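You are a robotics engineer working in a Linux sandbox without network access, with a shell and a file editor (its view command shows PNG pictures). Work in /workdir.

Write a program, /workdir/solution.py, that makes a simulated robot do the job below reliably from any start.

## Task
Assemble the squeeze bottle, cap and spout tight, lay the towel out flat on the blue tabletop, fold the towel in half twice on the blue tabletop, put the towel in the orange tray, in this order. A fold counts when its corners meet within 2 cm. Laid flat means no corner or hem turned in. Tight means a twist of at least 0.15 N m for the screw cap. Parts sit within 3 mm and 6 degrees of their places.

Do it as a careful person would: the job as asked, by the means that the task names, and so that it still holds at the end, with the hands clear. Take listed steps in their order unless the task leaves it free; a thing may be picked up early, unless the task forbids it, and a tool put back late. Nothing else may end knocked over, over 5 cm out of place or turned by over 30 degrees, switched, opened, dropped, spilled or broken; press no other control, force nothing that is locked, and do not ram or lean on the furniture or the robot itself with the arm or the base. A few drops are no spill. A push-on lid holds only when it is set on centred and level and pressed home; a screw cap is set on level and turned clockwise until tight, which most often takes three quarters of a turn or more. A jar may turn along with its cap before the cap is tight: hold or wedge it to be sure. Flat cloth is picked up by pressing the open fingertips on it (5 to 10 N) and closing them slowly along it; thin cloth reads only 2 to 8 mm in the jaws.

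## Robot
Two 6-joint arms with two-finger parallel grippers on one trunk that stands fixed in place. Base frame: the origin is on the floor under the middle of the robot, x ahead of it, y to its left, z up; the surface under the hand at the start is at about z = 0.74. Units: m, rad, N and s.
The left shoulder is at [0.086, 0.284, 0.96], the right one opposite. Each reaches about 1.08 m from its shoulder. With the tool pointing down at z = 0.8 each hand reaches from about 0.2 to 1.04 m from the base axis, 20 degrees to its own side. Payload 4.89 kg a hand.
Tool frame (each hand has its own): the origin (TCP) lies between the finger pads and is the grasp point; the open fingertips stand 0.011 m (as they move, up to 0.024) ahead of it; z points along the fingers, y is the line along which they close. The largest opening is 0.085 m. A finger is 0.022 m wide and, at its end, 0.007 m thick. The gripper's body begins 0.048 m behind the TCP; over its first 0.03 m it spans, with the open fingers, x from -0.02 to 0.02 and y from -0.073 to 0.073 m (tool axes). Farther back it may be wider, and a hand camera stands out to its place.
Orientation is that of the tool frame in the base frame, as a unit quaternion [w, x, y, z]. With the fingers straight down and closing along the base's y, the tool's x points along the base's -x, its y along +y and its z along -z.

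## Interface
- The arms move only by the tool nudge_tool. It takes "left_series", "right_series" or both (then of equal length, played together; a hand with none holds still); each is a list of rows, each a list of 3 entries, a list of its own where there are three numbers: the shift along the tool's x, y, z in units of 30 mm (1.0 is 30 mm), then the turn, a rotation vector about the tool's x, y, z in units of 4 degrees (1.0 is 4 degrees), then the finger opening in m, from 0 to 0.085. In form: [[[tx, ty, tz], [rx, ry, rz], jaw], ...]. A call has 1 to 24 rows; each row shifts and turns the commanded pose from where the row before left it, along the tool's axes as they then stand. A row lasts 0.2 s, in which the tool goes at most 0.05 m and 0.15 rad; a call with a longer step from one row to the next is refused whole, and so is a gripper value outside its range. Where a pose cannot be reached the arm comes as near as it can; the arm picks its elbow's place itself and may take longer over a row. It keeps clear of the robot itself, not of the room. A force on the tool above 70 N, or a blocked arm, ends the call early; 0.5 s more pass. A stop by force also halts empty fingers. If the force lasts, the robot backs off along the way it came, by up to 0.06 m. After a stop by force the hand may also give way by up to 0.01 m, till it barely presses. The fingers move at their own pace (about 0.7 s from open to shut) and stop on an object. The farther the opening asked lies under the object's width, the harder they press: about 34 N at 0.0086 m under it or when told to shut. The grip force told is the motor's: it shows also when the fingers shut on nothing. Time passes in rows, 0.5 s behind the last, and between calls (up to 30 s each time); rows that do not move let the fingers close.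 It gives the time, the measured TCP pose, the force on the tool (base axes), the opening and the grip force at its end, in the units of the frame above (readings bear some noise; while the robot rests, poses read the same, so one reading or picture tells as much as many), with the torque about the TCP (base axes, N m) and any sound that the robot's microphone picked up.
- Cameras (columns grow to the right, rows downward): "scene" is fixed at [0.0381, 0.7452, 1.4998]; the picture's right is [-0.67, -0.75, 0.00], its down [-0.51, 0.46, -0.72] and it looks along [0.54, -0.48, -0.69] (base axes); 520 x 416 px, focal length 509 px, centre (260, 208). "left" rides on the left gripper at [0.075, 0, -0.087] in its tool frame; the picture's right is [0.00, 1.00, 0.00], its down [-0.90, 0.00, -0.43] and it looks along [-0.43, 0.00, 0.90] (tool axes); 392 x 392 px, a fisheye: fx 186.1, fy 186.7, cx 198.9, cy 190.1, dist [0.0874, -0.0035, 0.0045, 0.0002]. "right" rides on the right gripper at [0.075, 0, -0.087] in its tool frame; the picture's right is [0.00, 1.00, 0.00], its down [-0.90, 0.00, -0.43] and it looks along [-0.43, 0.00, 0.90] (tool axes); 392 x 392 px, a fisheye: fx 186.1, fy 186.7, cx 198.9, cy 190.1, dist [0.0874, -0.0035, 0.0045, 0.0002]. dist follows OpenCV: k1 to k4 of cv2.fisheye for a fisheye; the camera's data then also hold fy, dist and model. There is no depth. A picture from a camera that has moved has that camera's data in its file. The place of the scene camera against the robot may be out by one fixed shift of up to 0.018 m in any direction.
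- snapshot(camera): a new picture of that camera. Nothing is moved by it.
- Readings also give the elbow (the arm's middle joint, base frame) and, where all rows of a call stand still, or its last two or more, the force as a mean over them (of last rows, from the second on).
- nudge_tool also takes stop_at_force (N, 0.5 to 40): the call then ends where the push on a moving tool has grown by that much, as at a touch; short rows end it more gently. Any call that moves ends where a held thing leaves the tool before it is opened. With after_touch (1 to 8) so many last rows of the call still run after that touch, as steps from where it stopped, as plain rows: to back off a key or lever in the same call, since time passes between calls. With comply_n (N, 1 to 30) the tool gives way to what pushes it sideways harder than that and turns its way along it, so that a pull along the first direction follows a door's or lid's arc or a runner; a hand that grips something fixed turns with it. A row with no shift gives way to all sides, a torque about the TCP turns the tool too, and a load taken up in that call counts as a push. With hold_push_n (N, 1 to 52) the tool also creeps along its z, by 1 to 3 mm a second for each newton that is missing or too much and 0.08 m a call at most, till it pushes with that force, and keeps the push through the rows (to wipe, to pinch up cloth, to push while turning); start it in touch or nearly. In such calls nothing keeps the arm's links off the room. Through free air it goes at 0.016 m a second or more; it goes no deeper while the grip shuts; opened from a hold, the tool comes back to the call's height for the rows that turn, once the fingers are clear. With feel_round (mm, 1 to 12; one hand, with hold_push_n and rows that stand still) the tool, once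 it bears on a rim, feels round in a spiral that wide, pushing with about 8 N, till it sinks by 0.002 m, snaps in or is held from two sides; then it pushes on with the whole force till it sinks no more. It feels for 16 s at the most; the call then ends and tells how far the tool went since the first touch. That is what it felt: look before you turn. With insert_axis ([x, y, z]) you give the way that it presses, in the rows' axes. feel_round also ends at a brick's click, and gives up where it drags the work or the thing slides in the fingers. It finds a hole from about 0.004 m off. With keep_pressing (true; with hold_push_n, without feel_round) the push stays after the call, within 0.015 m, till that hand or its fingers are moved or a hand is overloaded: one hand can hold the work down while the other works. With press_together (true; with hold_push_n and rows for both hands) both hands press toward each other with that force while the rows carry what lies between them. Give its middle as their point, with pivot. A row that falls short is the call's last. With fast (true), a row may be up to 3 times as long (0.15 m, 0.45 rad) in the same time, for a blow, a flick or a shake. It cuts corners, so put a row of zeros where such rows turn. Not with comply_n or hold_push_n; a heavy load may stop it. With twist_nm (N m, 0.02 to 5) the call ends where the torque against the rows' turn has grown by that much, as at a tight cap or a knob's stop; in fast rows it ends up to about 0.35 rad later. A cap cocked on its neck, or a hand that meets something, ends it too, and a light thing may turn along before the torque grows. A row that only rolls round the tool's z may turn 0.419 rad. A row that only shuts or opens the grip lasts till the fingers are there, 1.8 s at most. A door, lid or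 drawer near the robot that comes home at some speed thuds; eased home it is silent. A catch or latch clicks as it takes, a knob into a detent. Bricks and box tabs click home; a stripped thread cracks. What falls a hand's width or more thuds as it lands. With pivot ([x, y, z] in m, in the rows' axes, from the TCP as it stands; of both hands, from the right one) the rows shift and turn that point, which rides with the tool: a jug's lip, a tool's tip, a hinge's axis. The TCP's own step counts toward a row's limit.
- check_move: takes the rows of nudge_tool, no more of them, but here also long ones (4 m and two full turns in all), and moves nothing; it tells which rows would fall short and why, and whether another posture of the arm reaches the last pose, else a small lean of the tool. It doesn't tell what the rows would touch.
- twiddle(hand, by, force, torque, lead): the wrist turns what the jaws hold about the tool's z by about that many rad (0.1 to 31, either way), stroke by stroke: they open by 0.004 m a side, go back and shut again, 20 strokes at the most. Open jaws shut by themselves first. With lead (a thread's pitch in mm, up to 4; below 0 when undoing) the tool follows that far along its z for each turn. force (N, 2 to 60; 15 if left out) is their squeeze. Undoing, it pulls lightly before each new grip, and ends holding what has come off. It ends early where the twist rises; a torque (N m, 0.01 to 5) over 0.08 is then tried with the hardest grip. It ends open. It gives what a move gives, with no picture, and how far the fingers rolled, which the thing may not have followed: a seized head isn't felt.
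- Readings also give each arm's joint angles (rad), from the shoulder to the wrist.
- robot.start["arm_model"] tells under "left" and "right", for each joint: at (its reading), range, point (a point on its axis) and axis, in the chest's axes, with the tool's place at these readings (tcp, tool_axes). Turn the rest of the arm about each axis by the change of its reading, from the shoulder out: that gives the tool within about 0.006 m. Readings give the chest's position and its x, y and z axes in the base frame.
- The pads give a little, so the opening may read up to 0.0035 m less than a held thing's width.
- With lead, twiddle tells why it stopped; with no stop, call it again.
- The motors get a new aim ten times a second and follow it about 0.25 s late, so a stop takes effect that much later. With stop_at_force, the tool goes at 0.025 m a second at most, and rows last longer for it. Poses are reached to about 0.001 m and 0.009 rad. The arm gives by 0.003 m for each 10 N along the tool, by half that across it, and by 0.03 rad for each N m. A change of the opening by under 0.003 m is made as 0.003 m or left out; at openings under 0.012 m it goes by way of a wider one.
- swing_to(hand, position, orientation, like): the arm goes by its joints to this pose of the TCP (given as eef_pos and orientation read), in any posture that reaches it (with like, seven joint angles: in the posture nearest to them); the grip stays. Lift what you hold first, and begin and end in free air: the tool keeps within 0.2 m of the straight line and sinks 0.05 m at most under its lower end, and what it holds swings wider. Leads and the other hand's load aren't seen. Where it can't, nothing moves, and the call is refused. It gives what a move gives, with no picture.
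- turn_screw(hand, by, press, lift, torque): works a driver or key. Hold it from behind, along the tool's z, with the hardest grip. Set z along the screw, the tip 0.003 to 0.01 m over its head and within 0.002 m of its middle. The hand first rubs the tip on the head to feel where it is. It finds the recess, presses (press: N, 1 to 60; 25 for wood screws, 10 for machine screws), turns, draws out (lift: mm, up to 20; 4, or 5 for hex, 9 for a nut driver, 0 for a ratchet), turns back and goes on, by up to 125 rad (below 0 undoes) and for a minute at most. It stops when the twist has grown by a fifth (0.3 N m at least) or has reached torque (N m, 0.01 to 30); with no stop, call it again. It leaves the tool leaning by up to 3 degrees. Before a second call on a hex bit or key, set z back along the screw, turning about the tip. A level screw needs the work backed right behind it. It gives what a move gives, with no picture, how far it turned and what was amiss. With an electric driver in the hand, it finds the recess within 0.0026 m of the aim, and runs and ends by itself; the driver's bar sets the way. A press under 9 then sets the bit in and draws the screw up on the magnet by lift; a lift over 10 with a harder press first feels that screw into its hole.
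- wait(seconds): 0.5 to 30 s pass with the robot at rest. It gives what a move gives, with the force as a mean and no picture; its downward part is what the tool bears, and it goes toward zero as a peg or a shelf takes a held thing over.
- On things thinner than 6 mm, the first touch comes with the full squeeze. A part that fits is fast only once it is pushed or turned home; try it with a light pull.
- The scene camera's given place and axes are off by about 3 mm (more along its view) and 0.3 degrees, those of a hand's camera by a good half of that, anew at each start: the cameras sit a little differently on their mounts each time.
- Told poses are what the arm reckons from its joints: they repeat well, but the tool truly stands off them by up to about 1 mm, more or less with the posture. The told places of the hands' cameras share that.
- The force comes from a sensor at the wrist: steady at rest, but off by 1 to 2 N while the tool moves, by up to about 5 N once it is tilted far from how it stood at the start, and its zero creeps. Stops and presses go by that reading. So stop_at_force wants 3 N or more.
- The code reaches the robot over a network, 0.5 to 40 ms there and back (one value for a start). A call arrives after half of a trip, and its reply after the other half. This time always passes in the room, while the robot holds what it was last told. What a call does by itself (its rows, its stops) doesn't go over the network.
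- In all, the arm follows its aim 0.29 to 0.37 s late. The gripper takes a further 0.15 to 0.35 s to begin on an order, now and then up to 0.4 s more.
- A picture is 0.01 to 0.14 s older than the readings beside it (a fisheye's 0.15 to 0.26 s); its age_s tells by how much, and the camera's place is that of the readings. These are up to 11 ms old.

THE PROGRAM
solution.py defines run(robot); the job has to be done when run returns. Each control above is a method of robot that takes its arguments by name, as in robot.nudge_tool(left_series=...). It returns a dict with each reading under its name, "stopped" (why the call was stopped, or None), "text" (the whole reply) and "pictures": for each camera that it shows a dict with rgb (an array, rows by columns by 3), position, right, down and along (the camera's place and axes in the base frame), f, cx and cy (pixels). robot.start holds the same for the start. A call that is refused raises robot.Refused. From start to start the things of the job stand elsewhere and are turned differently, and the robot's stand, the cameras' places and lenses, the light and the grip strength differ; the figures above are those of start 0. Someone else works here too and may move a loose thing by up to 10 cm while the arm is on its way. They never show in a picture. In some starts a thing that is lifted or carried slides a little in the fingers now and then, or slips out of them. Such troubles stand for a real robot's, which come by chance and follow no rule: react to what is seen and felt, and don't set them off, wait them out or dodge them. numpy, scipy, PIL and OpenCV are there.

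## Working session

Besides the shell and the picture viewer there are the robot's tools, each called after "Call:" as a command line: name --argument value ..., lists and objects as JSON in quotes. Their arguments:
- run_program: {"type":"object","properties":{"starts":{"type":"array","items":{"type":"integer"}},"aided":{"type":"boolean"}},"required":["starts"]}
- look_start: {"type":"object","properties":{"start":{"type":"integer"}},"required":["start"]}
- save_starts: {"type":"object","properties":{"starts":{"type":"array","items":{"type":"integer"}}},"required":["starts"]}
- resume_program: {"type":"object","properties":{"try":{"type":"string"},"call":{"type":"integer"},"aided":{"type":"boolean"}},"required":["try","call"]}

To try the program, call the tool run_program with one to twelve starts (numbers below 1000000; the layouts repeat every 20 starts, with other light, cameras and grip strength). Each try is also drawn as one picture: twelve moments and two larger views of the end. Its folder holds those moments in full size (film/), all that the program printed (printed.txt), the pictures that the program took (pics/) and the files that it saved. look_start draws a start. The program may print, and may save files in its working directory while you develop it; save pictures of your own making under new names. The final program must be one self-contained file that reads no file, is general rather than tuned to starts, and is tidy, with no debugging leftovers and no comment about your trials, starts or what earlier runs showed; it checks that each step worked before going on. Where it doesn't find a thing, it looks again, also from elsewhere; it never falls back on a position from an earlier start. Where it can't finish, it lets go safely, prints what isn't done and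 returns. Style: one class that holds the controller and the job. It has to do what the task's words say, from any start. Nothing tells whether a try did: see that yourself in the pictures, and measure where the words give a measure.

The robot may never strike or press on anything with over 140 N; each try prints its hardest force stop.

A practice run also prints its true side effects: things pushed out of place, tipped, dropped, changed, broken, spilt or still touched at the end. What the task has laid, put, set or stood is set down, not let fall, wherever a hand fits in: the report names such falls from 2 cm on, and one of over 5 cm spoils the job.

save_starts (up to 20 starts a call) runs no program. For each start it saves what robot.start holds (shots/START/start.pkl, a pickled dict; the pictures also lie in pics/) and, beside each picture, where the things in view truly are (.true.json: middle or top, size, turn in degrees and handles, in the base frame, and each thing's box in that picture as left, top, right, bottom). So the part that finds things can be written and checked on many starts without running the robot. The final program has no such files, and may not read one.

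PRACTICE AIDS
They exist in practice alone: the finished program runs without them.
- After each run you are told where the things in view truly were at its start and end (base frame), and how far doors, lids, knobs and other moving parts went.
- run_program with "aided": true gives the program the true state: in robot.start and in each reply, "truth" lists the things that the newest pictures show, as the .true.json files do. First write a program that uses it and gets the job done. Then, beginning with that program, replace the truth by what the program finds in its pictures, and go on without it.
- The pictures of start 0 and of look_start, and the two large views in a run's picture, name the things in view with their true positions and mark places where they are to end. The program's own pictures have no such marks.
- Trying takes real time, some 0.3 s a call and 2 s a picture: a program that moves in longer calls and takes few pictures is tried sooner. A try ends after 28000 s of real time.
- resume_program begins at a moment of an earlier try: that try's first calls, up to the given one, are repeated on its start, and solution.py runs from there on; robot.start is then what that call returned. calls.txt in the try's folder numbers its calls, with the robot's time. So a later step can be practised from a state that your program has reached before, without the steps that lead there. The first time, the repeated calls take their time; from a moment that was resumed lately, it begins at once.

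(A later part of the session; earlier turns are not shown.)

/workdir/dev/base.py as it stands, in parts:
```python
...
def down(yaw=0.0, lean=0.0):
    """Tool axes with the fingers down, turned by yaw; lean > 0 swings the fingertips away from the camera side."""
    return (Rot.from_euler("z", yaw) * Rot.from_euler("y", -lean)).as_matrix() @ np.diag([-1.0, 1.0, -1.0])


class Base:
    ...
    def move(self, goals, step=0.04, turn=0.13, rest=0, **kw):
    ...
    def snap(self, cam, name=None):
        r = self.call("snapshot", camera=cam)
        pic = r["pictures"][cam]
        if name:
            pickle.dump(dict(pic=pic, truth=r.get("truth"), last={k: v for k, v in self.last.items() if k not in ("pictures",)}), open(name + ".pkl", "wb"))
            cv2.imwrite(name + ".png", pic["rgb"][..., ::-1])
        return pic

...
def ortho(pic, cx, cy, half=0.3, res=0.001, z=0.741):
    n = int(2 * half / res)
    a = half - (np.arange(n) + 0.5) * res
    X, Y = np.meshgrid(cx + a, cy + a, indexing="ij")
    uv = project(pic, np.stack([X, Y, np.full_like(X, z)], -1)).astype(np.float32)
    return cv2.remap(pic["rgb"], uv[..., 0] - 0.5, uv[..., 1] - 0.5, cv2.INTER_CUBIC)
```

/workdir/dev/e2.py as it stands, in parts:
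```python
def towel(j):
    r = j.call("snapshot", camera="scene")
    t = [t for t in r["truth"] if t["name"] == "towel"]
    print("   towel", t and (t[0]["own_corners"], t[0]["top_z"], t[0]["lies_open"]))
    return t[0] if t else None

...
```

View /workdir/runs/003_start0/film.png

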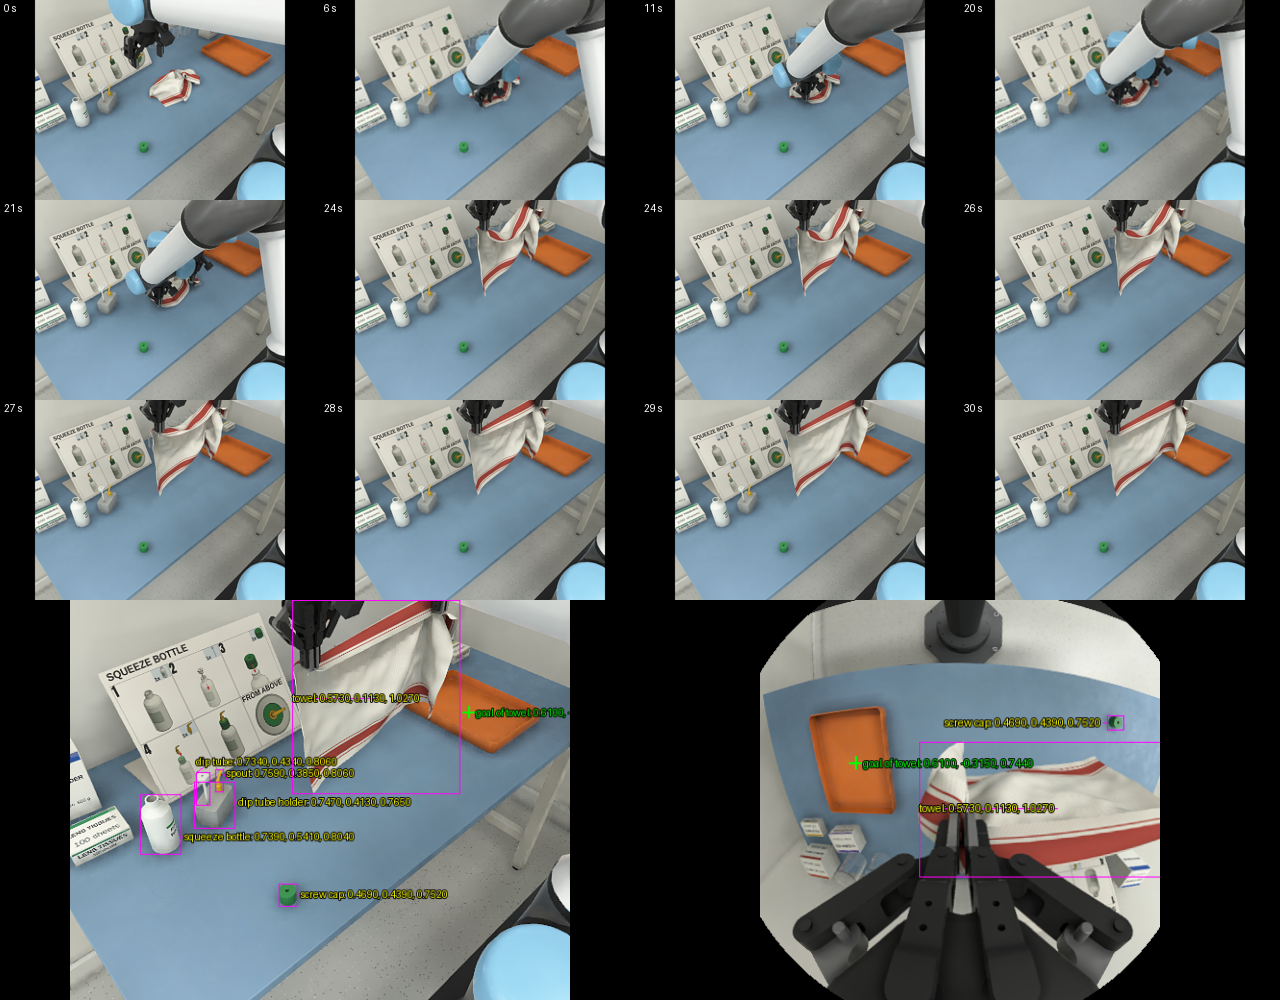

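```bash
cd /workdir; cat > dev/mont.py <<'EOF'
import sys
from PIL import Image, ImageDraw
# usage: mont.py out cols scale [crop l,t,r,b or -] files...
out, cols, scale, crop = sys.argv[1], int(sys.argv[2]), float(sys.argv[3]), sys.argv[4]
ims = []
for f in sys.argv[5:]:
    im = Image.open(f).convert("RGB")
    if crop != "-": im = im.crop(tuple(map(int, crop.split(","))))
    im = im.resize((int(im.width * scale), int(im.height * scale)), Image.BICUBIC)
    p = f.split("/")
    ImageDraw.Draw(im).text((3, 3), (p[1] + " " if len(p) > 2 else "") + p[-1][:-4], fill=(255, 255, 0))
    ims.append(im)
w, h = max(i.width for i in ims), max(i.height for i in ims)
W = Image.new("RGB", (w * cols, h * ((len(ims) + cols - 1) // cols)))
for k, im in enumerate(ims): W.paste(im, ((k % cols) * w, (k // cols) * h))
W.save(out)
EOF
R=runs/003_start0; python3 dev/mont.py tmp/z.png 3 2 80,80,320,320 $R/left_touch.png $R/left_pinch.png $R/left_up.png $R/right_touch.png $R/right_pinch.png $R/right_up.png; head -5 $R/printed.txt | cut -c1-200
```

```text
above t=2.3 dt=1.3 | l [0.5871, 0.2187, 0.8502] F[0.6, 0.0, -0.3] w0.0402 f0 | r [0.6015, -0.0623, 0.9498] F[0.6, 0.0, -0.2] w0.0406 f0 None
touch t=5.6 dt=1.8 | l [0.5883, 0.219, 0.7645] F[0.0, 0.5, 2.0] w0.0402 f0 | r [0.6014, -0.0622, 0.9499] F[0.8, 0.2, 0.6] w0.0406 f0 stopped in row 3 (left hand): the force on the tool changed by as m
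pinch t=9.5 dt=7.6 | l [0.5887, 0.2187, 0.7661] F[1.3, -0.7, 7.2] w0.0023 f34 | r [0.6013, -0.0622, 0.95] F[0.9, 0.4, 0.4] w0.0406 f0 None
up t=10.4 dt=1.9 | l [0.5887, 0.2187, 0.7934] F[0.6, 0.1, -0.6] w0.0023 f34 | r [0.6014, -0.0622, 0.9499] F[0.6, -0.2, 0.0] w0.0406 f0 None
   towel ([[0.599, 0.023, 0.741], [0.655, -0.021, 0.743], [0.639, 0.209, 0.741], [0.587, 0.224, 0.757]], 0.801, 0.28)
```

View /workdir/tmp/z.png

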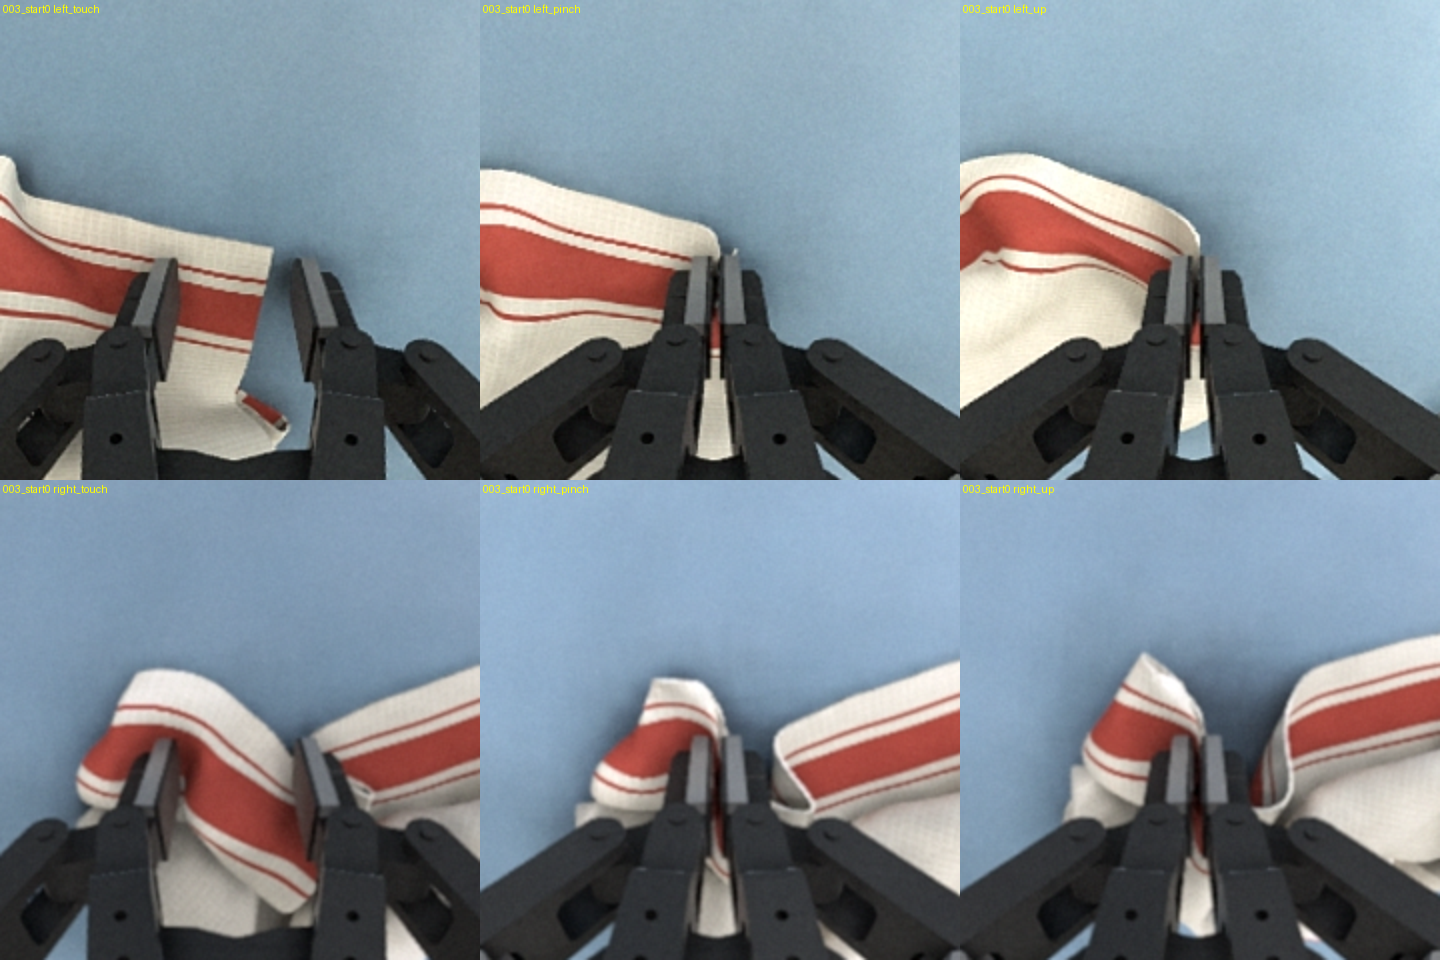

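```bash
cd /workdir && cat > dev/e3.py <<'EOF'

def run(robot):
    j = Base(robot)
    T = {t["name"]: t for t in robot.start["truth"]}
    tw = np.array(T["towel"]["centre"])
    tx, ty, _ = T["blue tabletop"]["top"]
    j.move({"right": ([tw[0] + 0.075, tw[1], 0.93], down()), "left": ([0.5, ty + 0.55, 1.05], down())})
    j.snap("right", "towel")
    j.move({"right": ([tw[0] - 0.05, tw[1], 0.87], down())})
    j.snap("right", "towel_near")
    j.move({"right": ([0.5, -0.35, 1.05], down())})
    j.move({"left": ([tx - 0.1, ty + 0.33, 1.0], down())})
    j.snap("left", "survey")
    for name, dz in [("squeeze bottle", 0.10), ("dip tube", 0.10), ("spout", 0.10), ("screw cap", 0.15)]:
        if name not in T: continue
        c = np.array(T[name]["centre"])
        j.move({"left": ([c[0] + 0.0, c[1], c[2] + dz], down())}, rest=1)
        j.snap("left", name.replace(" ", "_"))
        j.move({"left": ([c[0] + 0.0, c[1], 0.93], down())})
    print(time.strftime("%H:%M:%S"))
EOF
cat dev/base.py dev/e3.py > solution.py
```

```text
(no output)
```

Call:
run_program --starts '[0,1,2,3,4,5,6,7,8,9]' --aided true

```text
start 0: the program ran to its end; ended at 21 s after 19 calls; force stops 0; side effects: none; picture: runs/004_start0/film.png
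truly, at the start (base frame, m): squeeze bottle middle [0.739, 0.541, 0.804], turned -37.0 degrees; dip tube middle [0.734, 0.434, 0.806], turned -59.0 degrees; screw cap middle [0.469, 0.439, 0.752], turned -122.0 degrees; spout middle [0.759, 0.385, 0.806], turned -59.0 degrees; towel middle [0.65, 0.091, 0.76], its own corners [[0.599, 0.023, 0.741], [0.655, -0.021, 0.743], [0.639, 0.209, 0.741], [0.576, 0.231, 0.741]], 28% lying open; blue tabletop top [0.72, 0.05, 0.74], turned 90.0 degrees; tray top [0.61, -0.315, 0.744], turned -90.0 degrees; dip tube holder middle [0.747, 0.413, 0.765], turned -59.0 degrees
truly, at the end (base frame, m): squeeze bottle middle [0.739, 0.541, 0.804], turned -37.0 degrees; dip tube middle [0.734, 0.434, 0.806], turned -59.0 degrees; screw cap middle [0.469, 0.439, 0.752], turned -122.0 degrees; spout middle [0.759, 0.385, 0.806], turned -59.0 degrees; towel middle [0.65, 0.091, 0.76], its own corners [[0.599, 0.023, 0.741], [0.655, -0.021, 0.743], [0.639, 0.209, 0.741], [0.576, 0.231, 0.741]], 28% lying open; blue tabletop top [0.72, 0.05, 0.74], turned 90.0 degrees; tray top [0.61, -0.315, 0.744], turned -90.0 degrees; dip tube holder middle [0.747, 0.413, 0.765], turned -59.0 degrees; orange tray middle [0.61, -0.315, 0.757], turned -90.0 degrees
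04:27:30

start 1: the program ran to its end; ended at 20 s after 19 calls; force stops 0; side effects: none; picture: runs/004_start1/film.png
truly, at the start (base frame, m): squeeze bottle middle [0.709, 0.279, 0.804], turned -47.0 degrees; dip tube middle [0.813, 0.19, 0.806], turned -91.0 degrees; screw cap middle [0.541, 0.322, 0.752], turned -48.0 degrees; spout middle [0.808, 0.135, 0.806], turned -91.0 degrees; towel middle [0.66, -0.019, 0.758], its own corners [[0.591, -0.079, 0.741], [0.664, -0.137, 0.741], [0.642, 0.078, 0.741], [0.619, 0.098, 0.741]], 26% lying open; blue tabletop top [0.77, -0.05, 0.74], turned 90.0 degrees; tray top [0.66, -0.415, 0.744], turned -90.0 degrees; orange tray middle [0.66, -0.415, 0.757], turned -90.0 degrees; dip tube holder middle [0.813, 0.166, 0.765], turned -91.0 degrees
truly, at the end (base frame, m): squeeze bottle middle [0.709, 0.279, 0.804], turned -47.0 degrees; dip tube middle [0.813, 0.19, 0.806], turned -91.0 degrees; screw cap middle [0.541, 0.322, 0.752], turned -48.0 degrees; spout middle [0.808, 0.135, 0.806], turned -91.0 degrees; towel middle [0.66, -0.019, 0.758], its own corners [[0.591, -0.079, 0.741], [0.664, -0.137, 0.741], [0.642, 0.078, 0.741], [0.619, 0.098, 0.741]], 26% lying open; blue tabletop top [0.77, -0.05, 0.74], turned 90.0 degrees; tray top [0.66, -0.415, 0.744], turned -90.0 degrees; orange tray middle [0.66, -0.415, 0.757], turned -90.0 degrees; dip tube holder middle [0.813, 0.166, 0.765], turned -91.0 degrees; lens tissues carton middle [0.89, 0.54, 0.757], turned -93.0 degrees
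04:27:01

start 2: the program ran to its end; ended at 21 s after 19 calls; force stops 0; side effects: none; picture: runs/004_start2/film.png
truly, at the start (base frame, m): squeeze bottle middle [0.644, 0.335, 0.804], turned -56.0 degrees; dip tube middle [0.761, 0.293, 0.806], turned -125.0 degrees; screw cap middle [0.47, 0.34, 0.752], turned -121.0 degrees; spout middle [0.727, 0.251, 0.806], turned -125.0 degrees; towel middle [0.616, 0.037, 0.759], its own corners [[0.534, 0.012, 0.741], [0.553, -0.058, 0.752], [0.684, 0.139, 0.741], [0.577, 0.173, 0.741]], 29% lying open; blue tabletop top [0.72, 0.0, 0.74], turned 90.0 degrees; tray top [0.61, -0.365, 0.744], turned -90.0 degrees; dip tube holder middle [0.747, 0.273, 0.765], turned -125.0 degrees; orange tray middle [0.61, -0.365, 0.757], turned -90.0 degrees
truly, at the end (base frame, m): squeeze bottle middle [0.644, 0.335, 0.804], turned -56.0 degrees; dip tube middle [0.761, 0.293, 0.806], turned -125.0 degrees; screw cap middle [0.47, 0.34, 0.752], turned -121.0 degrees; spout middle [0.727, 0.251, 0.806], turned -125.0 degrees; towel middle [0.616, 0.037, 0.759], its own corners [[0.534, 0.012, 0.741], [0.553, -0.058, 0.752], [0.684, 0.139, 0.741], [0.577, 0.173, 0.741]], 29% lying open; blue tabletop top [0.72, 0.0, 0.74], turned 90.0 degrees; tray top [0.61, -0.365, 0.744], turned -90.0 degrees; orange tray middle [0.61, -0.365, 0.757], turned -90.0 degrees; dip tube holder middle [0.747, 0.273, 0.765], turned -125.0 degrees
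04:27:39

start 3: the program ran to its end; ended at 19 s after 19 calls; force stops 0; side effects: none; picture: runs/004_start3/film.png
truly, at the start (base frame, m): squeeze bottle middle [0.677, 0.298, 0.804], turned -96.0 degrees; dip tube middle [0.717, 0.455, 0.806], turned -117.0 degrees; screw cap middle [0.815, 0.508, 0.752], turned 92.0 degrees; spout middle [0.688, 0.408, 0.806], turned -117.0 degrees; towel middle [0.629, 0.038, 0.758], its own corners [[0.582, -0.04, 0.741], [0.655, -0.084, 0.741], [0.624, 0.163, 0.741], [0.553, 0.177, 0.741]], 27% lying open; blue tabletop top [0.72, 0.05, 0.74], turned 90.0 degrees; tray top [0.61, -0.315, 0.744], turned -90.0 degrees; dip tube holder middle [0.706, 0.433, 0.765], turned -117.0 degrees; orange tray middle [0.61, -0.315, 0.757], turned -90.0 degrees
truly, at the end (base frame, m): squeeze bottle middle [0.677, 0.298, 0.804], turned -96.0 degrees; dip tube middle [0.717, 0.455, 0.806], turned -117.0 degrees; screw cap middle [0.815, 0.508, 0.752], turned 92.0 degrees; spout middle [0.688, 0.408, 0.806], turned -117.0 degrees; towel middle [0.629, 0.038, 0.758], its own corners [[0.582, -0.04, 0.741], [0.655, -0.084, 0.741], [0.624, 0.163, 0.741], [0.553, 0.177, 0.741]], 27% lying open; blue tabletop top [0.72, 0.05, 0.74], turned 90.0 degrees; tray top [0.61, -0.315, 0.744], turned -90.0 degrees; dip tube holder middle [0.706, 0.433, 0.765], turned -117.0 degrees; lens tissues carton middle [0.84, 0.64, 0.757], turned -93.0 degrees; wash powder carton middle [0.98, 0.65, 0.82], turned -96.0 degrees; squeeze bottle leaflet middle [0.895, 0.217, 0.873], turned -91.0 degrees; orange tray middle [0.61, -0.315, 0.757], turned -90.0 degrees
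04:27:00

start 4: the program ran to its end; ended at 21 s after 19 calls; force stops 0; side effects: none; picture: runs/004_start4/film.png
truly, at the start (base frame, m): squeeze bottle middle [0.379, 0.202, 0.804], turned -117.0 degrees; dip tube middle [0.682, 0.395, 0.806], turned -114.0 degrees; screw cap middle [0.503, 0.467, 0.752], turned -27.0 degrees; spout middle [0.657, 0.347, 0.806], turned -114.0 degrees; towel middle [0.626, 0.058, 0.757], its own corners [[0.571, -0.016, 0.741], [0.641, -0.055, 0.749], [0.626, 0.189, 0.741], [0.561, 0.201, 0.741]], 26% lying open; blue tabletop top [0.67, 0.05, 0.74], turned 90.0 degrees; tray top [0.56, -0.315, 0.744], turned -90.0 degrees; dip tube holder middle [0.673, 0.373, 0.765], turned -114.0 degrees; lens tissues carton middle [0.79, 0.64, 0.757], turned -93.0 degrees; squeeze bottle leaflet middle [0.871, 0.215, 0.873], turned -88.0 degrees; wash powder carton middle [0.93, 0.65, 0.82], turned -96.0 degrees
truly, at the end (base frame, m): squeeze bottle middle [0.379, 0.202, 0.804], turned -117.0 degrees; dip tube middle [0.682, 0.395, 0.806], turned -114.0 degrees; screw cap middle [0.503, 0.467, 0.752], turned -27.0 degrees; spout middle [0.657, 0.347, 0.806], turned -114.0 degrees; towel middle [0.626, 0.058, 0.757], its own corners [[0.571, -0.016, 0.741], [0.641, -0.055, 0.749], [0.626, 0.189, 0.741], [0.561, 0.201, 0.741]], 26% lying open; blue tabletop top [0.67, 0.05, 0.74], turned 90.0 degrees; tray top [0.56, -0.315, 0.744], turned -90.0 degrees; dip tube holder middle [0.673, 0.373, 0.765], turned -114.0 degrees; orange tray middle [0.56, -0.315, 0.757], turned -90.0 degrees; lens tissues carton middle [0.79, 0.64, 0.757], turned -93.0 degrees; stoppers carton middle [0.82, -0.4, 0.767],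 turned -84.0 degrees
04:27:02

start 5: the program ran to its end; ended at 20 s after 19 calls; force stops 0; side effects: none; picture: runs/004_start5/film.png
truly, at the start (base frame, m): squeeze bottle middle [0.573, 0.496, 0.804], turned -69.0 degrees; dip tube middle [0.697, 0.352, 0.806], turned -124.0 degrees; screw cap middle [0.459, 0.248, 0.752], turned -114.0 degrees; spout middle [0.663, 0.309, 0.806], turned -124.0 degrees; towel middle [0.618, 0.1, 0.757], its own corners [[0.553, 0.05, 0.741], [0.592, -0.015, 0.741], [0.666, 0.214, 0.741], [0.573, 0.239, 0.741]], 30% lying open; blue tabletop top [0.67, 0.05, 0.74], turned 90.0 degrees; tray top [0.56, -0.315, 0.744], turned -90.0 degrees; orange tray middle [0.56, -0.315, 0.757], turned -90.0 degrees; dip tube holder middle [0.684, 0.332, 0.765], turned -124.0 degrees
truly, at the end (base frame, m): squeeze bottle middle [0.573, 0.496, 0.804], turned -69.0 degrees; dip tube middle [0.697, 0.352, 0.806], turned -124.0 degrees; screw cap middle [0.459, 0.248, 0.752], turned -114.0 degrees; spout middle [0.663, 0.309, 0.806], turned -124.0 degrees; towel middle [0.618, 0.1, 0.757], its own corners [[0.553, 0.05, 0.741], [0.592, -0.015, 0.741], [0.666, 0.214, 0.741], [0.573, 0.239, 0.741]], 30% lying open; blue tabletop top [0.67, 0.05, 0.74], turned 90.0 degrees; tray top [0.56, -0.315, 0.744], turned -90.0 degrees; dip tube holder middle [0.684, 0.332, 0.765], turned -124.0 degrees; orange tray middle [0.56, -0.315, 0.757], turned -90.0 degrees; stoppers carton middle [0.82, -0.4, 0.767], turned -84.0 degrees; squeeze bottle leaflet middle [0.885, 0.302, 0.873], turned -92.0 degrees
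04:27:03

start 6: the program ran to its end; ended at 20 s after 19 calls; force stops 0; side effects: none; picture: runs/004_start6/film.png
truly, at the start (base frame, m): squeeze bottle middle [0.474, 0.227, 0.804], turned 119.0 degrees; dip tube middle [0.753, 0.202, 0.806], turned -101.0 degrees; screw cap middle [0.584, 0.212, 0.752], turned -165.0 degrees; spout middle [0.738, 0.15, 0.806], turned -101.0 degrees; towel middle [0.701, -0.038, 0.757], its own corners [[0.656, -0.115, 0.741], [0.723, -0.16, 0.741], [0.671, 0.067, 0.741], [0.623, 0.131, 0.741]], 30% lying open; blue tabletop top [0.72, -0.1, 0.74], turned 90.0 degrees; tray top [0.61, -0.465, 0.744], turned -90.0 degrees; dip tube holder middle [0.748, 0.179, 0.765], turned -101.0 degrees
truly, at the end (base frame, m): squeeze bottle middle [0.474, 0.227, 0.804], turned 119.0 degrees; dip tube middle [0.753, 0.202, 0.806], turned -101.0 degrees; screw cap middle [0.584, 0.212, 0.752], turned -165.0 degrees; spout middle [0.738, 0.15, 0.806], turned -101.0 degrees; towel middle [0.701, -0.038, 0.757], its own corners [[0.656, -0.115, 0.741], [0.723, -0.16, 0.741], [0.671, 0.067, 0.741], [0.623, 0.131, 0.741]], 30% lying open; tray top [0.61, -0.465, 0.744], turned -90.0 degrees; dip tube holder middle [0.748, 0.179, 0.765], turned -101.0 degrees; orange tray middle [0.61, -0.465, 0.757], turned -90.0 degrees; squeeze bottle leaflet middle [0.921, 0.172, 0.873], turned -88.0 degrees; lens tissues carton middle [0.84, 0.49, 0.757], turned -93.0 degrees
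04:27:44

start 7: the program ran to its end; ended at 20 s after 19 calls; force stops 0; side effects: none; picture: runs/004_start7/film.png
truly, at the start (base frame, m): squeeze bottle middle [0.511, 0.254, 0.804], turned -60.0 degrees; dip tube middle [0.602, 0.369, 0.806], turned -80.0 degrees; screw cap middle [0.508, 0.405, 0.752], turned -54.0 degrees; spout middle [0.608, 0.315, 0.806], turned -80.0 degrees; towel middle [0.502, 0.027, 0.758], its own corners [[0.456, -0.05, 0.741], [0.541, -0.086, 0.743], [0.49, 0.156, 0.741], [0.396, 0.106, 0.741]], 29% lying open; blue tabletop top [0.67, 0.0, 0.74], turned 90.0 degrees; tray top [0.56, -0.365, 0.744], turned -90.0 degrees; dip tube holder middle [0.606, 0.346, 0.765], turned -80.0 degrees; squeeze bottle leaflet middle [0.842, 0.21, 0.873], turned -90.0 degrees; lens tissues carton middle [0.79, 0.59, 0.757], turned -93.0 degrees; orange tray middle [0.56, -0.365, 0.757], turned -90.0 degrees
truly, at the end (base frame, m): squeeze bottle middle [0.511, 0.254, 0.804], turned -60.0 degrees; dip tube middle [0.602, 0.369, 0.806], turned -80.0 degrees; screw cap middle [0.508, 0.405, 0.752], turned -54.0 degrees; spout middle [0.608, 0.315, 0.806], turned -80.0 degrees; towel middle [0.502, 0.027, 0.758], its own corners [[0.456, -0.05, 0.741], [0.541, -0.086, 0.743], [0.49, 0.156, 0.741], [0.396, 0.106, 0.741]], 29% lying open; blue tabletop top [0.67, 0.0, 0.74], turned 90.0 degrees; tray top [0.56, -0.365, 0.744], turned -90.0 degrees; dip tube holder middle [0.606, 0.346, 0.765], turned -80.0 degrees; orange tray middle [0.56, -0.365, 0.757], turned -90.0 degrees; lens tissues carton middle [0.79, 0.59, 0.757], turned -93.0 degrees; squeeze bottle leaflet middle [0.842, 0.21, 0.873], turned -90.0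 degrees; stoppers carton middle [0.82, -0.45, 0.767], turned -84.0 degrees
04:27:02

start 8: the program ran to its end; ended at 23 s after 19 calls; force stops 0; side effects: none; picture: runs/004_start8/film.png
truly, at the start (base frame, m): squeeze bottle middle [0.769, 0.507, 0.804], turned -169.0 degrees; dip tube middle [0.853, 0.354, 0.806], turned -82.0 degrees; screw cap middle [0.878, 0.471, 0.752], turned 98.0 degrees; spout middle [0.856, 0.299, 0.806], turned -82.0 degrees; towel middle [0.715, 0.13, 0.758], its own corners [[0.654, 0.076, 0.741], [0.708, 0.01, 0.742], [0.744, 0.239, 0.741], [0.645, 0.209, 0.741]], 27% lying open; blue tabletop top [0.77, 0.05, 0.74], turned 90.0 degrees; tray top [0.66, -0.315, 0.744], turned -90.0 degrees; orange tray middle [0.66, -0.315, 0.757], turned -90.0 degrees
truly, at the end (base frame, m): squeeze bottle middle [0.769, 0.507, 0.804], turned -169.0 degrees; dip tube middle [0.853, 0.354, 0.806], turned -82.0 degrees; screw cap middle [0.878, 0.471, 0.752], turned 98.0 degrees; spout middle [0.856, 0.299, 0.806], turned -82.0 degrees; towel middle [0.715, 0.13, 0.758], its own corners [[0.654, 0.076, 0.741], [0.708, 0.01, 0.742], [0.744, 0.239, 0.741], [0.645, 0.209, 0.741]], 27% lying open; blue tabletop top [0.77, 0.05, 0.74], turned 90.0 degrees; tray top [0.66, -0.315, 0.744], turned -90.0 degrees; dip tube holder middle [0.856, 0.33, 0.765], turned -82.0 degrees; lens tissues carton middle [0.89, 0.64, 0.757], turned -93.0 degrees; wash powder carton middle [1.03, 0.65, 0.82], turned -96.0 degrees; squeeze bottle leaflet middle [1.008, 0.218, 0.873], turned -91.0 degrees; orange tray middle [0.66, -0.315, 0.757], turned -90.0 degrees
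04:27:51

start 9: the program ran to its end; ended at 19 s after 19 calls; force stops 0; side effects: none; picture: runs/004_start9/film.png
truly, at the start (base frame, m): squeeze bottle middle [0.759, 0.513, 0.804], turned 81.0 degrees; dip tube middle [0.654, 0.391, 0.806], turned -110.0 degrees; screw cap middle [0.613, 0.284, 0.752], turned 175.0 degrees; spout middle [0.632, 0.342, 0.806], turned -110.0 degrees; towel middle [0.557, 0.077, 0.758], its own corners [[0.477, 0.046, 0.741], [0.526, -0.022, 0.741], [0.611, 0.195, 0.741], [0.507, 0.22, 0.741]], 28% lying open; blue tabletop top [0.67, 0.05, 0.74], turned 90.0 degrees; tray top [0.56, -0.315, 0.744], turned -90.0 degrees; dip tube holder middle [0.646, 0.369, 0.765], turned -110.0 degrees
truly, at the end (base frame, m): squeeze bottle middle [0.759, 0.513, 0.804], turned 81.0 degrees; dip tube middle [0.654, 0.391, 0.806], turned -110.0 degrees; screw cap middle [0.613, 0.284, 0.752], turned 175.0 degrees; spout middle [0.632, 0.342, 0.806], turned -110.0 degrees; towel middle [0.557, 0.077, 0.758], its own corners [[0.477, 0.046, 0.741], [0.526, -0.022, 0.741], [0.611, 0.195, 0.741], [0.507, 0.22, 0.741]], 28% lying open; blue tabletop top [0.67, 0.05, 0.74], turned 90.0 degrees; tray top [0.56, -0.315, 0.744], turned -90.0 degrees; dip tube holder middle [0.646, 0.369, 0.765], turned -110.0 degrees; squeeze bottle leaflet middle [0.877, 0.236, 0.873], turned -100.0 degrees; orange tray middle [0.56, -0.315, 0.757], turned -90.0 degrees; stoppers carton middle [0.82, -0.4, 0.767], turned -84.0 degrees; lens tissues carton middle [0.79, 0.64, 0.757], turned -93.0 degrees
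04:27:01
```

Call:
run_program --starts '[10,11,12,13,14,15,16,17,18,19]' --aided true

```text
start 10: the program ran to its end; ended at 23 s after 19 calls; force stops 0; side effects: none; picture: runs/005_start10/film.png
truly, at the start (base frame, m): squeeze bottle middle [0.512, 0.364, 0.804], turned -92.0 degrees; dip tube middle [0.74, 0.384, 0.806], turned -88.0 degrees; screw cap middle [0.547, 0.563, 0.752], turned -125.0 degrees; spout middle [0.738, 0.33, 0.806], turned -88.0 degrees; towel middle [0.538, 0.097, 0.758], its own corners [[0.479, 0.042, 0.741], [0.535, -0.025, 0.741], [0.548, 0.201, 0.741], [0.434, 0.189, 0.741]], 28% lying open; blue tabletop top [0.67, 0.1, 0.74], turned 90.0 degrees; tray top [0.56, -0.265, 0.744], turned -90.0 degrees; dip tube holder middle [0.741, 0.36, 0.765], turned -88.0 degrees; orange tray middle [0.56, -0.265, 0.757], turned -90.0 degrees
truly, at the end (base frame, m): squeeze bottle middle [0.512, 0.364, 0.804], turned -92.0 degrees; dip tube middle [0.74, 0.384, 0.806], turned -88.0 degrees; screw cap middle [0.547, 0.563, 0.752], turned -125.0 degrees; spout middle [0.738, 0.33, 0.806], turned -88.0 degrees; towel middle [0.538, 0.097, 0.758], its own corners [[0.479, 0.042, 0.741], [0.535, -0.025, 0.741], [0.548, 0.201, 0.741], [0.434, 0.189, 0.741]], 28% lying open; blue tabletop top [0.67, 0.1, 0.74], turned 90.0 degrees; tray top [0.56, -0.265, 0.744], turned -90.0 degrees; orange tray middle [0.56, -0.265, 0.757], turned -90.0 degrees; lens tissues carton middle [0.79, 0.69, 0.757], turned -93.0 degrees; dip tube holder middle [0.741, 0.36, 0.765], turned -88.0 degrees; wash powder carton middle [0.93, 0.7, 0.82], turned -96.0 degrees; stoppers carton middle [0.82, -0.35, 0.767], turned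 -84.0 degrees; squeeze bottle leaflet middle [0.899, 0.335, 0.873], turned -88.0 degrees; ph strips carton middle [0.79, -0.5, 0.755], turned -87.0 degrees
04:29:37

start 11: the program ran to its end; ended at 22 s after 19 calls; force stops 0; side effects: none; picture: runs/005_start11/film.png
truly, at the start (base frame, m): squeeze bottle middle [0.563, 0.45, 0.804], turned 16.0 degrees; dip tube middle [0.825, 0.409, 0.806], turned -76.0 degrees; screw cap middle [0.699, 0.416, 0.752], turned -53.0 degrees; spout middle [0.835, 0.355, 0.806], turned -76.0 degrees; towel middle [0.66, 0.14, 0.759], its own corners [[0.598, 0.081, 0.741], [0.662, 0.02, 0.753], [0.663, 0.249, 0.741], [0.582, 0.251, 0.741]], 23% lying open; blue tabletop top [0.77, 0.1, 0.74], turned 90.0 degrees; tray top [0.66, -0.265, 0.744], turned -90.0 degrees; dip tube holder middle [0.831, 0.385, 0.765], turned -76.0 degrees
truly, at the end (base frame, m): squeeze bottle middle [0.563, 0.45, 0.804], turned 16.0 degrees; dip tube middle [0.825, 0.409, 0.806], turned -76.0 degrees; screw cap middle [0.699, 0.416, 0.752], turned -53.0 degrees; spout middle [0.835, 0.355, 0.806], turned -76.0 degrees; towel middle [0.66, 0.14, 0.759], its own corners [[0.598, 0.081, 0.741], [0.662, 0.02, 0.753], [0.663, 0.249, 0.741], [0.582, 0.251, 0.741]], 23% lying open; blue tabletop top [0.77, 0.1, 0.74], turned 90.0 degrees; tray top [0.66, -0.265, 0.744], turned -90.0 degrees; dip tube holder middle [0.831, 0.385, 0.765], turned -76.0 degrees; squeeze bottle leaflet middle [1.003, 0.352, 0.873], turned -94.0 degrees; orange tray middle [0.66, -0.265, 0.757], turned -90.0 degrees; lens tissues carton middle [0.89, 0.69, 0.757], turned -93.0 degrees; wash powder carton middle [1.03, 0.7, 0.82], turned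 -96.0 degrees
04:29:07

start 12: the program ran to its end; ended at 20 s after 19 calls; force stops 0; side effects: none; picture: runs/005_start12/film.png
truly, at the start (base frame, m): squeeze bottle middle [0.69, 0.318, 0.804], turned -126.0 degrees; dip tube middle [0.871, 0.258, 0.806], turned -72.0 degrees; screw cap middle [0.824, 0.367, 0.752], turned -108.0 degrees; spout middle [0.884, 0.205, 0.806], turned -72.0 degrees; towel middle [0.685, 0.089, 0.757], its own corners [[0.644, 0.021, 0.741], [0.694, -0.031, 0.743], [0.704, 0.226, 0.741], [0.571, 0.205, 0.741]], 30% lying open; blue tabletop top [0.82, 0.0, 0.74], turned 90.0 degrees; tray top [0.71, -0.365, 0.744], turned -90.0 degrees; orange tray middle [0.71, -0.365, 0.757], turned -90.0 degrees
truly, at the end (base frame, m): squeeze bottle middle [0.69, 0.318, 0.804], turned -126.0 degrees; dip tube middle [0.871, 0.258, 0.806], turned -72.0 degrees; screw cap middle [0.824, 0.367, 0.752], turned -108.0 degrees; spout middle [0.884, 0.205, 0.806], turned -72.0 degrees; towel middle [0.685, 0.089, 0.757], its own corners [[0.644, 0.021, 0.741], [0.694, -0.031, 0.743], [0.704, 0.226, 0.741], [0.571, 0.205, 0.741]], 30% lying open; blue tabletop top [0.82, 0.0, 0.74], turned 90.0 degrees; tray top [0.71, -0.365, 0.744], turned -90.0 degrees; dip tube holder middle [0.879, 0.235, 0.765], turned -72.0 degrees; lens tissues carton middle [0.94, 0.59, 0.757], turned -93.0 degrees; squeeze bottle leaflet middle [1.06, 0.18, 0.873], turned -90.0 degrees; wash powder carton middle [1.08, 0.6, 0.82], turned -96.0 degrees; orange tray middle [0.71, -0.365, 0.757], turned -90.0 degrees
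04:29:05

start 13: the program ran to its end; ended at 20 s after 19 calls; force stops 0; side effects: none; picture: runs/005_start13/film.png
truly, at the start (base frame, m): squeeze bottle middle [0.606, 0.296, 0.804], turned 128.0 degrees; dip tube middle [0.806, 0.298, 0.806], turned -103.0 degrees; screw cap middle [0.717, 0.259, 0.752], turned 17.0 degrees; spout middle [0.79, 0.246, 0.806], turned -103.0 degrees; towel middle [0.679, 0.034, 0.758], its own corners [[0.578, 0.003, 0.741], [0.64, -0.066, 0.741], [0.734, 0.152, 0.741], [0.671, 0.176, 0.741]], 26% lying open; blue tabletop top [0.77, -0.05, 0.74], turned 90.0 degrees; tray top [0.66, -0.415, 0.744], turned -90.0 degrees; dip tube holder middle [0.8, 0.275, 0.765], turned -103.0 degrees; orange tray middle [0.66, -0.415, 0.757], turned -90.0 degrees; squeeze bottle leaflet middle [0.985, 0.183, 0.873], turned -96.0 degrees; lens tissues carton middle [0.89, 0.54, 0.757], turned -93.0 degrees
truly, at the end (base frame, m): squeeze bottle middle [0.606, 0.296, 0.804], turned 128.0 degrees; dip tube middle [0.806, 0.298, 0.806], turned -103.0 degrees; screw cap middle [0.717, 0.259, 0.752], turned 17.0 degrees; spout middle [0.79, 0.246, 0.806], turned -103.0 degrees; towel middle [0.679, 0.034, 0.758], its own corners [[0.578, 0.003, 0.741], [0.64, -0.066, 0.741], [0.734, 0.152, 0.741], [0.671, 0.176, 0.741]], 26% lying open; blue tabletop top [0.77, -0.05, 0.74], turned 90.0 degrees; tray top [0.66, -0.415, 0.744], turned -90.0 degrees; dip tube holder middle [0.8, 0.275, 0.765], turned -103.0 degrees; squeeze bottle leaflet middle [0.985, 0.183, 0.873], turned -96.0 degrees; orange tray middle [0.66, -0.415, 0.757], turned -90.0 degrees; lens tissues carton middle [0.89, 0.54, 0.757], turned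 -93.0 degrees; wash powder carton middle [1.03, 0.55, 0.82], turned -96.0 degrees
04:29:09

start 14: the program ran to its end; ended at 21 s after 19 calls; force stops 0; side effects: none; picture: runs/005_start14/film.png
truly, at the start (base frame, m): squeeze bottle middle [0.553, 0.513, 0.804], turned -150.0 degrees; dip tube middle [0.71, 0.377, 0.806], turned -89.0 degrees; screw cap middle [0.5, 0.299, 0.752], turned 158.0 degrees; spout middle [0.707, 0.323, 0.806], turned -89.0 degrees; towel middle [0.548, 0.145, 0.758], its own corners [[0.51, 0.069, 0.741], [0.589, 0.033, 0.741], [0.523, 0.255, 0.741], [0.436, 0.195, 0.741]], 29% lying open; blue tabletop top [0.67, 0.1, 0.74], turned 90.0 degrees; tray top [0.56, -0.265, 0.744], turned -90.0 degrees; orange tray middle [0.56, -0.265, 0.757], turned -90.0 degrees
truly, at the end (base frame, m): squeeze bottle middle [0.553, 0.513, 0.804], turned -150.0 degrees; dip tube middle [0.71, 0.377, 0.806], turned -89.0 degrees; screw cap middle [0.5, 0.299, 0.752], turned 158.0 degrees; spout middle [0.707, 0.323, 0.806], turned -89.0 degrees; towel middle [0.548, 0.145, 0.758], its own corners [[0.51, 0.069, 0.741], [0.589, 0.033, 0.741], [0.523, 0.255, 0.741], [0.436, 0.195, 0.741]], 29% lying open; blue tabletop top [0.67, 0.1, 0.74], turned 90.0 degrees; tray top [0.56, -0.265, 0.744], turned -90.0 degrees; dip tube holder middle [0.711, 0.353, 0.765], turned -89.0 degrees; orange tray middle [0.56, -0.265, 0.757], turned -90.0 degrees; squeeze bottle leaflet middle [0.901, 0.303, 0.873], turned -86.0 degrees; stoppers carton middle [0.82, -0.35, 0.767], turned -84.0 degrees; ph strips carton middle [0.79, -0.5, 0.755], turned -87.0 degrees
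04:29:33

start 15: the program ran to its end; ended at 21 s after 19 calls; force stops 0; side effects: none; picture: runs/005_start15/film.png
truly, at the start (base frame, m): squeeze bottle middle [0.523, 0.213, 0.804], turned -120.0 degrees; dip tube middle [0.766, 0.285, 0.806], turned -106.0 degrees; screw cap middle [0.563, 0.328, 0.752], turned 133.0 degrees; spout middle [0.747, 0.234, 0.806], turned -106.0 degrees; towel middle [0.645, -0.003, 0.761], its own corners [[0.583, -0.047, 0.741], [0.634, -0.113, 0.741], [0.64, 0.101, 0.741], [0.62, 0.107, 0.742]], 24% lying open; blue tabletop top [0.72, 0.0, 0.74], turned 90.0 degrees; tray top [0.61, -0.365, 0.744], turned -90.0 degrees; dip tube holder middle [0.759, 0.262, 0.765], turned -106.0 degrees
truly, at the end (base frame, m): squeeze bottle middle [0.523, 0.213, 0.804], turned -120.0 degrees; dip tube middle [0.766, 0.285, 0.806], turned -106.0 degrees; screw cap middle [0.563, 0.328, 0.752], turned 133.0 degrees; spout middle [0.747, 0.234, 0.806], turned -106.0 degrees; towel middle [0.645, -0.003, 0.761], its own corners [[0.583, -0.047, 0.741], [0.634, -0.113, 0.741], [0.64, 0.101, 0.741], [0.62, 0.107, 0.742]], 24% lying open; blue tabletop top [0.72, 0.0, 0.74], turned 90.0 degrees; tray top [0.61, -0.365, 0.744], turned -90.0 degrees; dip tube holder middle [0.759, 0.262, 0.765], turned -106.0 degrees; orange tray middle [0.61, -0.365, 0.757], turned -90.0 degrees; squeeze bottle leaflet middle [0.915, 0.169, 0.873], turned -88.0 degrees; lens tissues carton middle [0.84, 0.59, 0.757], turned -93.0 degrees
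04:29:04

start 16: the program ran to its end; ended at 20 s after 19 calls; force stops 0; side effects: none; picture: runs/005_start16/film.png
truly, at the start (base frame, m): squeeze bottle middle [0.542, 0.478, 0.804], turned 86.0 degrees; dip tube middle [0.705, 0.334, 0.806], turned -99.0 degrees; screw cap middle [0.521, 0.327, 0.752], turned 121.0 degrees; spout middle [0.693, 0.281, 0.806], turned -99.0 degrees; towel middle [0.616, 0.048, 0.759], its own corners [[0.533, 0.008, 0.741], [0.573, -0.058, 0.741], [0.649, 0.158, 0.741], [0.578, 0.179, 0.741]], 27% lying open; blue tabletop top [0.67, 0.05, 0.74], turned 90.0 degrees; tray top [0.56, -0.315, 0.744], turned -90.0 degrees; dip tube holder middle [0.701, 0.311, 0.765], turned -99.0 degrees; squeeze bottle leaflet middle [0.886, 0.255, 0.873], turned -97.0 degrees
truly, at the end (base frame, m): squeeze bottle middle [0.542, 0.478, 0.804], turned 86.0 degrees; dip tube middle [0.705, 0.334, 0.806], turned -99.0 degrees; screw cap middle [0.521, 0.327, 0.752], turned 121.0 degrees; spout middle [0.693, 0.281, 0.806], turned -99.0 degrees; towel middle [0.616, 0.048, 0.759], its own corners [[0.533, 0.008, 0.741], [0.573, -0.058, 0.741], [0.649, 0.158, 0.741], [0.578, 0.179, 0.741]], 27% lying open; blue tabletop top [0.67, 0.05, 0.74], turned 90.0 degrees; tray top [0.56, -0.315, 0.744], turned -90.0 degrees; dip tube holder middle [0.701, 0.311, 0.765], turned -99.0 degrees; orange tray middle [0.56, -0.315, 0.757], turned -90.0 degrees; squeeze bottle leaflet middle [0.886, 0.255, 0.873], turned -97.0 degrees; stoppers carton middle [0.82, -0.4, 0.767], turned -84.0 degrees; lens tissues carton middle [0.79, 0.64, 0.757], turned -93.0 degrees
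04:29:32

start 17: the program ran to its end; ended at 20 s after 19 calls; force stops 0; side effects: none; picture: runs/005_start17/film.png
truly, at the start (base frame, m): squeeze bottle middle [0.404, 0.158, 0.804], turned -83.0 degrees; dip tube middle [0.75, 0.197, 0.806], turned -86.0 degrees; screw cap middle [0.536, 0.298, 0.752], turned -101.0 degrees; spout middle [0.749, 0.142, 0.806], turned -86.0 degrees; towel middle [0.577, -0.051, 0.756], its own corners [[0.504, -0.088, 0.741], [0.537, -0.158, 0.746], [0.626, 0.059, 0.741], [0.597, 0.099, 0.741]], 26% lying open; blue tabletop top [0.67, -0.1, 0.74], turned 90.0 degrees; tray top [0.56, -0.465, 0.744], turned -90.0 degrees; orange tray middle [0.56, -0.465, 0.757], turned -90.0 degrees; dip tube holder middle [0.751, 0.173, 0.765], turned -86.0 degrees; lens tissues carton middle [0.79, 0.49, 0.757], turned -93.0 degrees; washed small beaker middle [0.928, -0.27, 0.776], turned -99.0 degrees
truly, at the end (base frame, m): squeeze bottle middle [0.404, 0.158, 0.804], turned -83.0 degrees; dip tube middle [0.75, 0.197, 0.806], turned -86.0 degrees; screw cap middle [0.536, 0.298, 0.752], turned -101.0 degrees; spout middle [0.749, 0.142, 0.806], turned -86.0 degrees; towel middle [0.577, -0.051, 0.756], its own corners [[0.504, -0.088, 0.741], [0.537, -0.158, 0.746], [0.626, 0.059, 0.741], [0.597, 0.099, 0.741]], 26% lying open; blue tabletop top [0.67, -0.1, 0.74], turned 90.0 degrees; tray top [0.56, -0.465, 0.744], turned -90.0 degrees; dip tube holder middle [0.751, 0.173, 0.765], turned -86.0 degrees; orange tray middle [0.56, -0.465, 0.757], turned -90.0 degrees; lens tissues carton middle [0.79, 0.49, 0.757], turned -93.0 degrees; squeeze bottle leaflet middle [0.907, 0.15, 0.873], turned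 -91.0 degrees
04:29:36

start 18: the program ran to its end; ended at 20 s after 19 calls; force stops 0; side effects: none; picture: runs/005_start18/film.png
truly, at the start (base frame, m): squeeze bottle middle [0.613, 0.221, 0.804], turned -1.0 degrees; dip tube middle [0.803, 0.286, 0.806], turned -84.0 degrees; screw cap middle [0.551, 0.282, 0.752], turned 87.0 degrees; spout middle [0.805, 0.232, 0.806], turned -84.0 degrees; towel middle [0.66, -0.02, 0.758], its own corners [[0.575, -0.059, 0.741], [0.616, -0.124, 0.741], [0.677, 0.09, 0.741], [0.625, 0.116, 0.741]], 28% lying open; blue tabletop top [0.77, -0.05, 0.74], turned 90.0 degrees; tray top [0.66, -0.415, 0.744], turned -90.0 degrees; orange tray middle [0.66, -0.415, 0.757], turned -90.0 degrees; dip tube holder middle [0.805, 0.262, 0.765], turned -84.0 degrees
truly, at the end (base frame, m): squeeze bottle middle [0.613, 0.221, 0.804], turned -1.0 degrees; dip tube middle [0.803, 0.286, 0.806], turned -84.0 degrees; screw cap middle [0.551, 0.282, 0.752], turned 87.0 degrees; spout middle [0.805, 0.232, 0.806], turned -84.0 degrees; towel middle [0.66, -0.02, 0.758], its own corners [[0.575, -0.059, 0.741], [0.616, -0.124, 0.741], [0.677, 0.09, 0.741], [0.625, 0.116, 0.741]], 28% lying open; blue tabletop top [0.77, -0.05, 0.74], turned 90.0 degrees; tray top [0.66, -0.415, 0.744], turned -90.0 degrees; dip tube holder middle [0.805, 0.262, 0.765], turned -84.0 degrees; orange tray middle [0.66, -0.415, 0.757], turned -90.0 degrees; squeeze bottle leaflet middle [0.973, 0.144, 0.873], turned -89.0 degrees
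04:29:05

start 19: the program ran to its end; ended at 21 s after 19 calls; force stops 0; side effects: none; picture: runs/005_start19/film.png
truly, at the start (base frame, m): squeeze bottle middle [0.539, 0.102, 0.804], turned -130.0 degrees; dip tube middle [0.756, 0.256, 0.806], turned -60.0 degrees; screw cap middle [0.916, 0.267, 0.752], turned -115.0 degrees; spout middle [0.78, 0.207, 0.806], turned -60.0 degrees; towel middle [0.704, -0.059, 0.757], its own corners [[0.633, -0.116, 0.741], [0.701, -0.177, 0.741], [0.71, 0.067, 0.741], [0.67, 0.088, 0.741]], 26% lying open; blue tabletop top [0.82, -0.1, 0.74], turned 90.0 degrees; tray top [0.71, -0.465, 0.744], turned -90.0 degrees; dip tube holder middle [0.768, 0.235, 0.765], turned -60.0 degrees; orange tray middle [0.71, -0.465, 0.757], turned -90.0 degrees; lens tissues carton middle [0.94, 0.49, 0.757], turned -93.0 degrees
truly, at the end (base frame, m): squeeze bottle middle [0.539, 0.102, 0.804], turned -130.0 degrees; dip tube middle [0.756, 0.256, 0.806], turned -60.0 degrees; screw cap middle [0.916, 0.267, 0.752], turned -115.0 degrees; spout middle [0.78, 0.207, 0.806], turned -60.0 degrees; towel middle [0.704, -0.059, 0.757], its own corners [[0.633, -0.116, 0.741], [0.701, -0.177, 0.741], [0.71, 0.067, 0.741], [0.67, 0.088, 0.741]], 26% lying open; blue tabletop top [0.82, -0.1, 0.74], turned 90.0 degrees; tray top [0.71, -0.465, 0.744], turned -90.0 degrees; dip tube holder middle [0.768, 0.235, 0.765], turned -60.0 degrees; squeeze bottle leaflet middle [1.058, 0.091, 0.873], turned -92.0 degrees; lens tissues carton middle [0.94, 0.49, 0.757], turned -93.0 degrees; wash powder carton middle [1.08, 0.5, 0.82], turned -96.0 degrees; orange tray middle [0.71, -0.465, 0.757], turned -90.0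 degrees
04:29:07
```

```bash
cd /workdir && cat > dev/v1.py <<'EOF'
import sys; sys.path.insert(0,'dev')
from base import *
import glob
ims=[]
for s in range(20):
    f=glob.glob(f'runs/00[45]_start{s}/towel.pkl')[0]
    d=pickle.load(open(f,'rb'))
    t=[t for t in d['truth'] if t['name']=='towel'][0]
    c=t['centre']
    o=ortho(d['pic'],c[0],c[1],0.19,0.001,0.745).copy()
    for k,p in enumerate(t['own_corners']):
        u=(int((0.19-(p[1]-c[1]))/0.001),int((0.19-(p[0]-c[0]))/0.001))
        cv2.circle(o,u,4,(0,255,0),1); cv2.putText(o,str(k),(u[0]+4,u[1]),0,0.4,(0,120,0))
    cv2.putText(o,str(s),(5,55),0,0.6,(255,255,0))
    ims.append(o[40:340])
cv2.imwrite('tmp/z.png',np.vstack([np.hstack(ims[i*4:i*4+4]) for i in range(5)])[...,::-1])
EOF
python3 dev/v1.py
```

```text
(no output)
```

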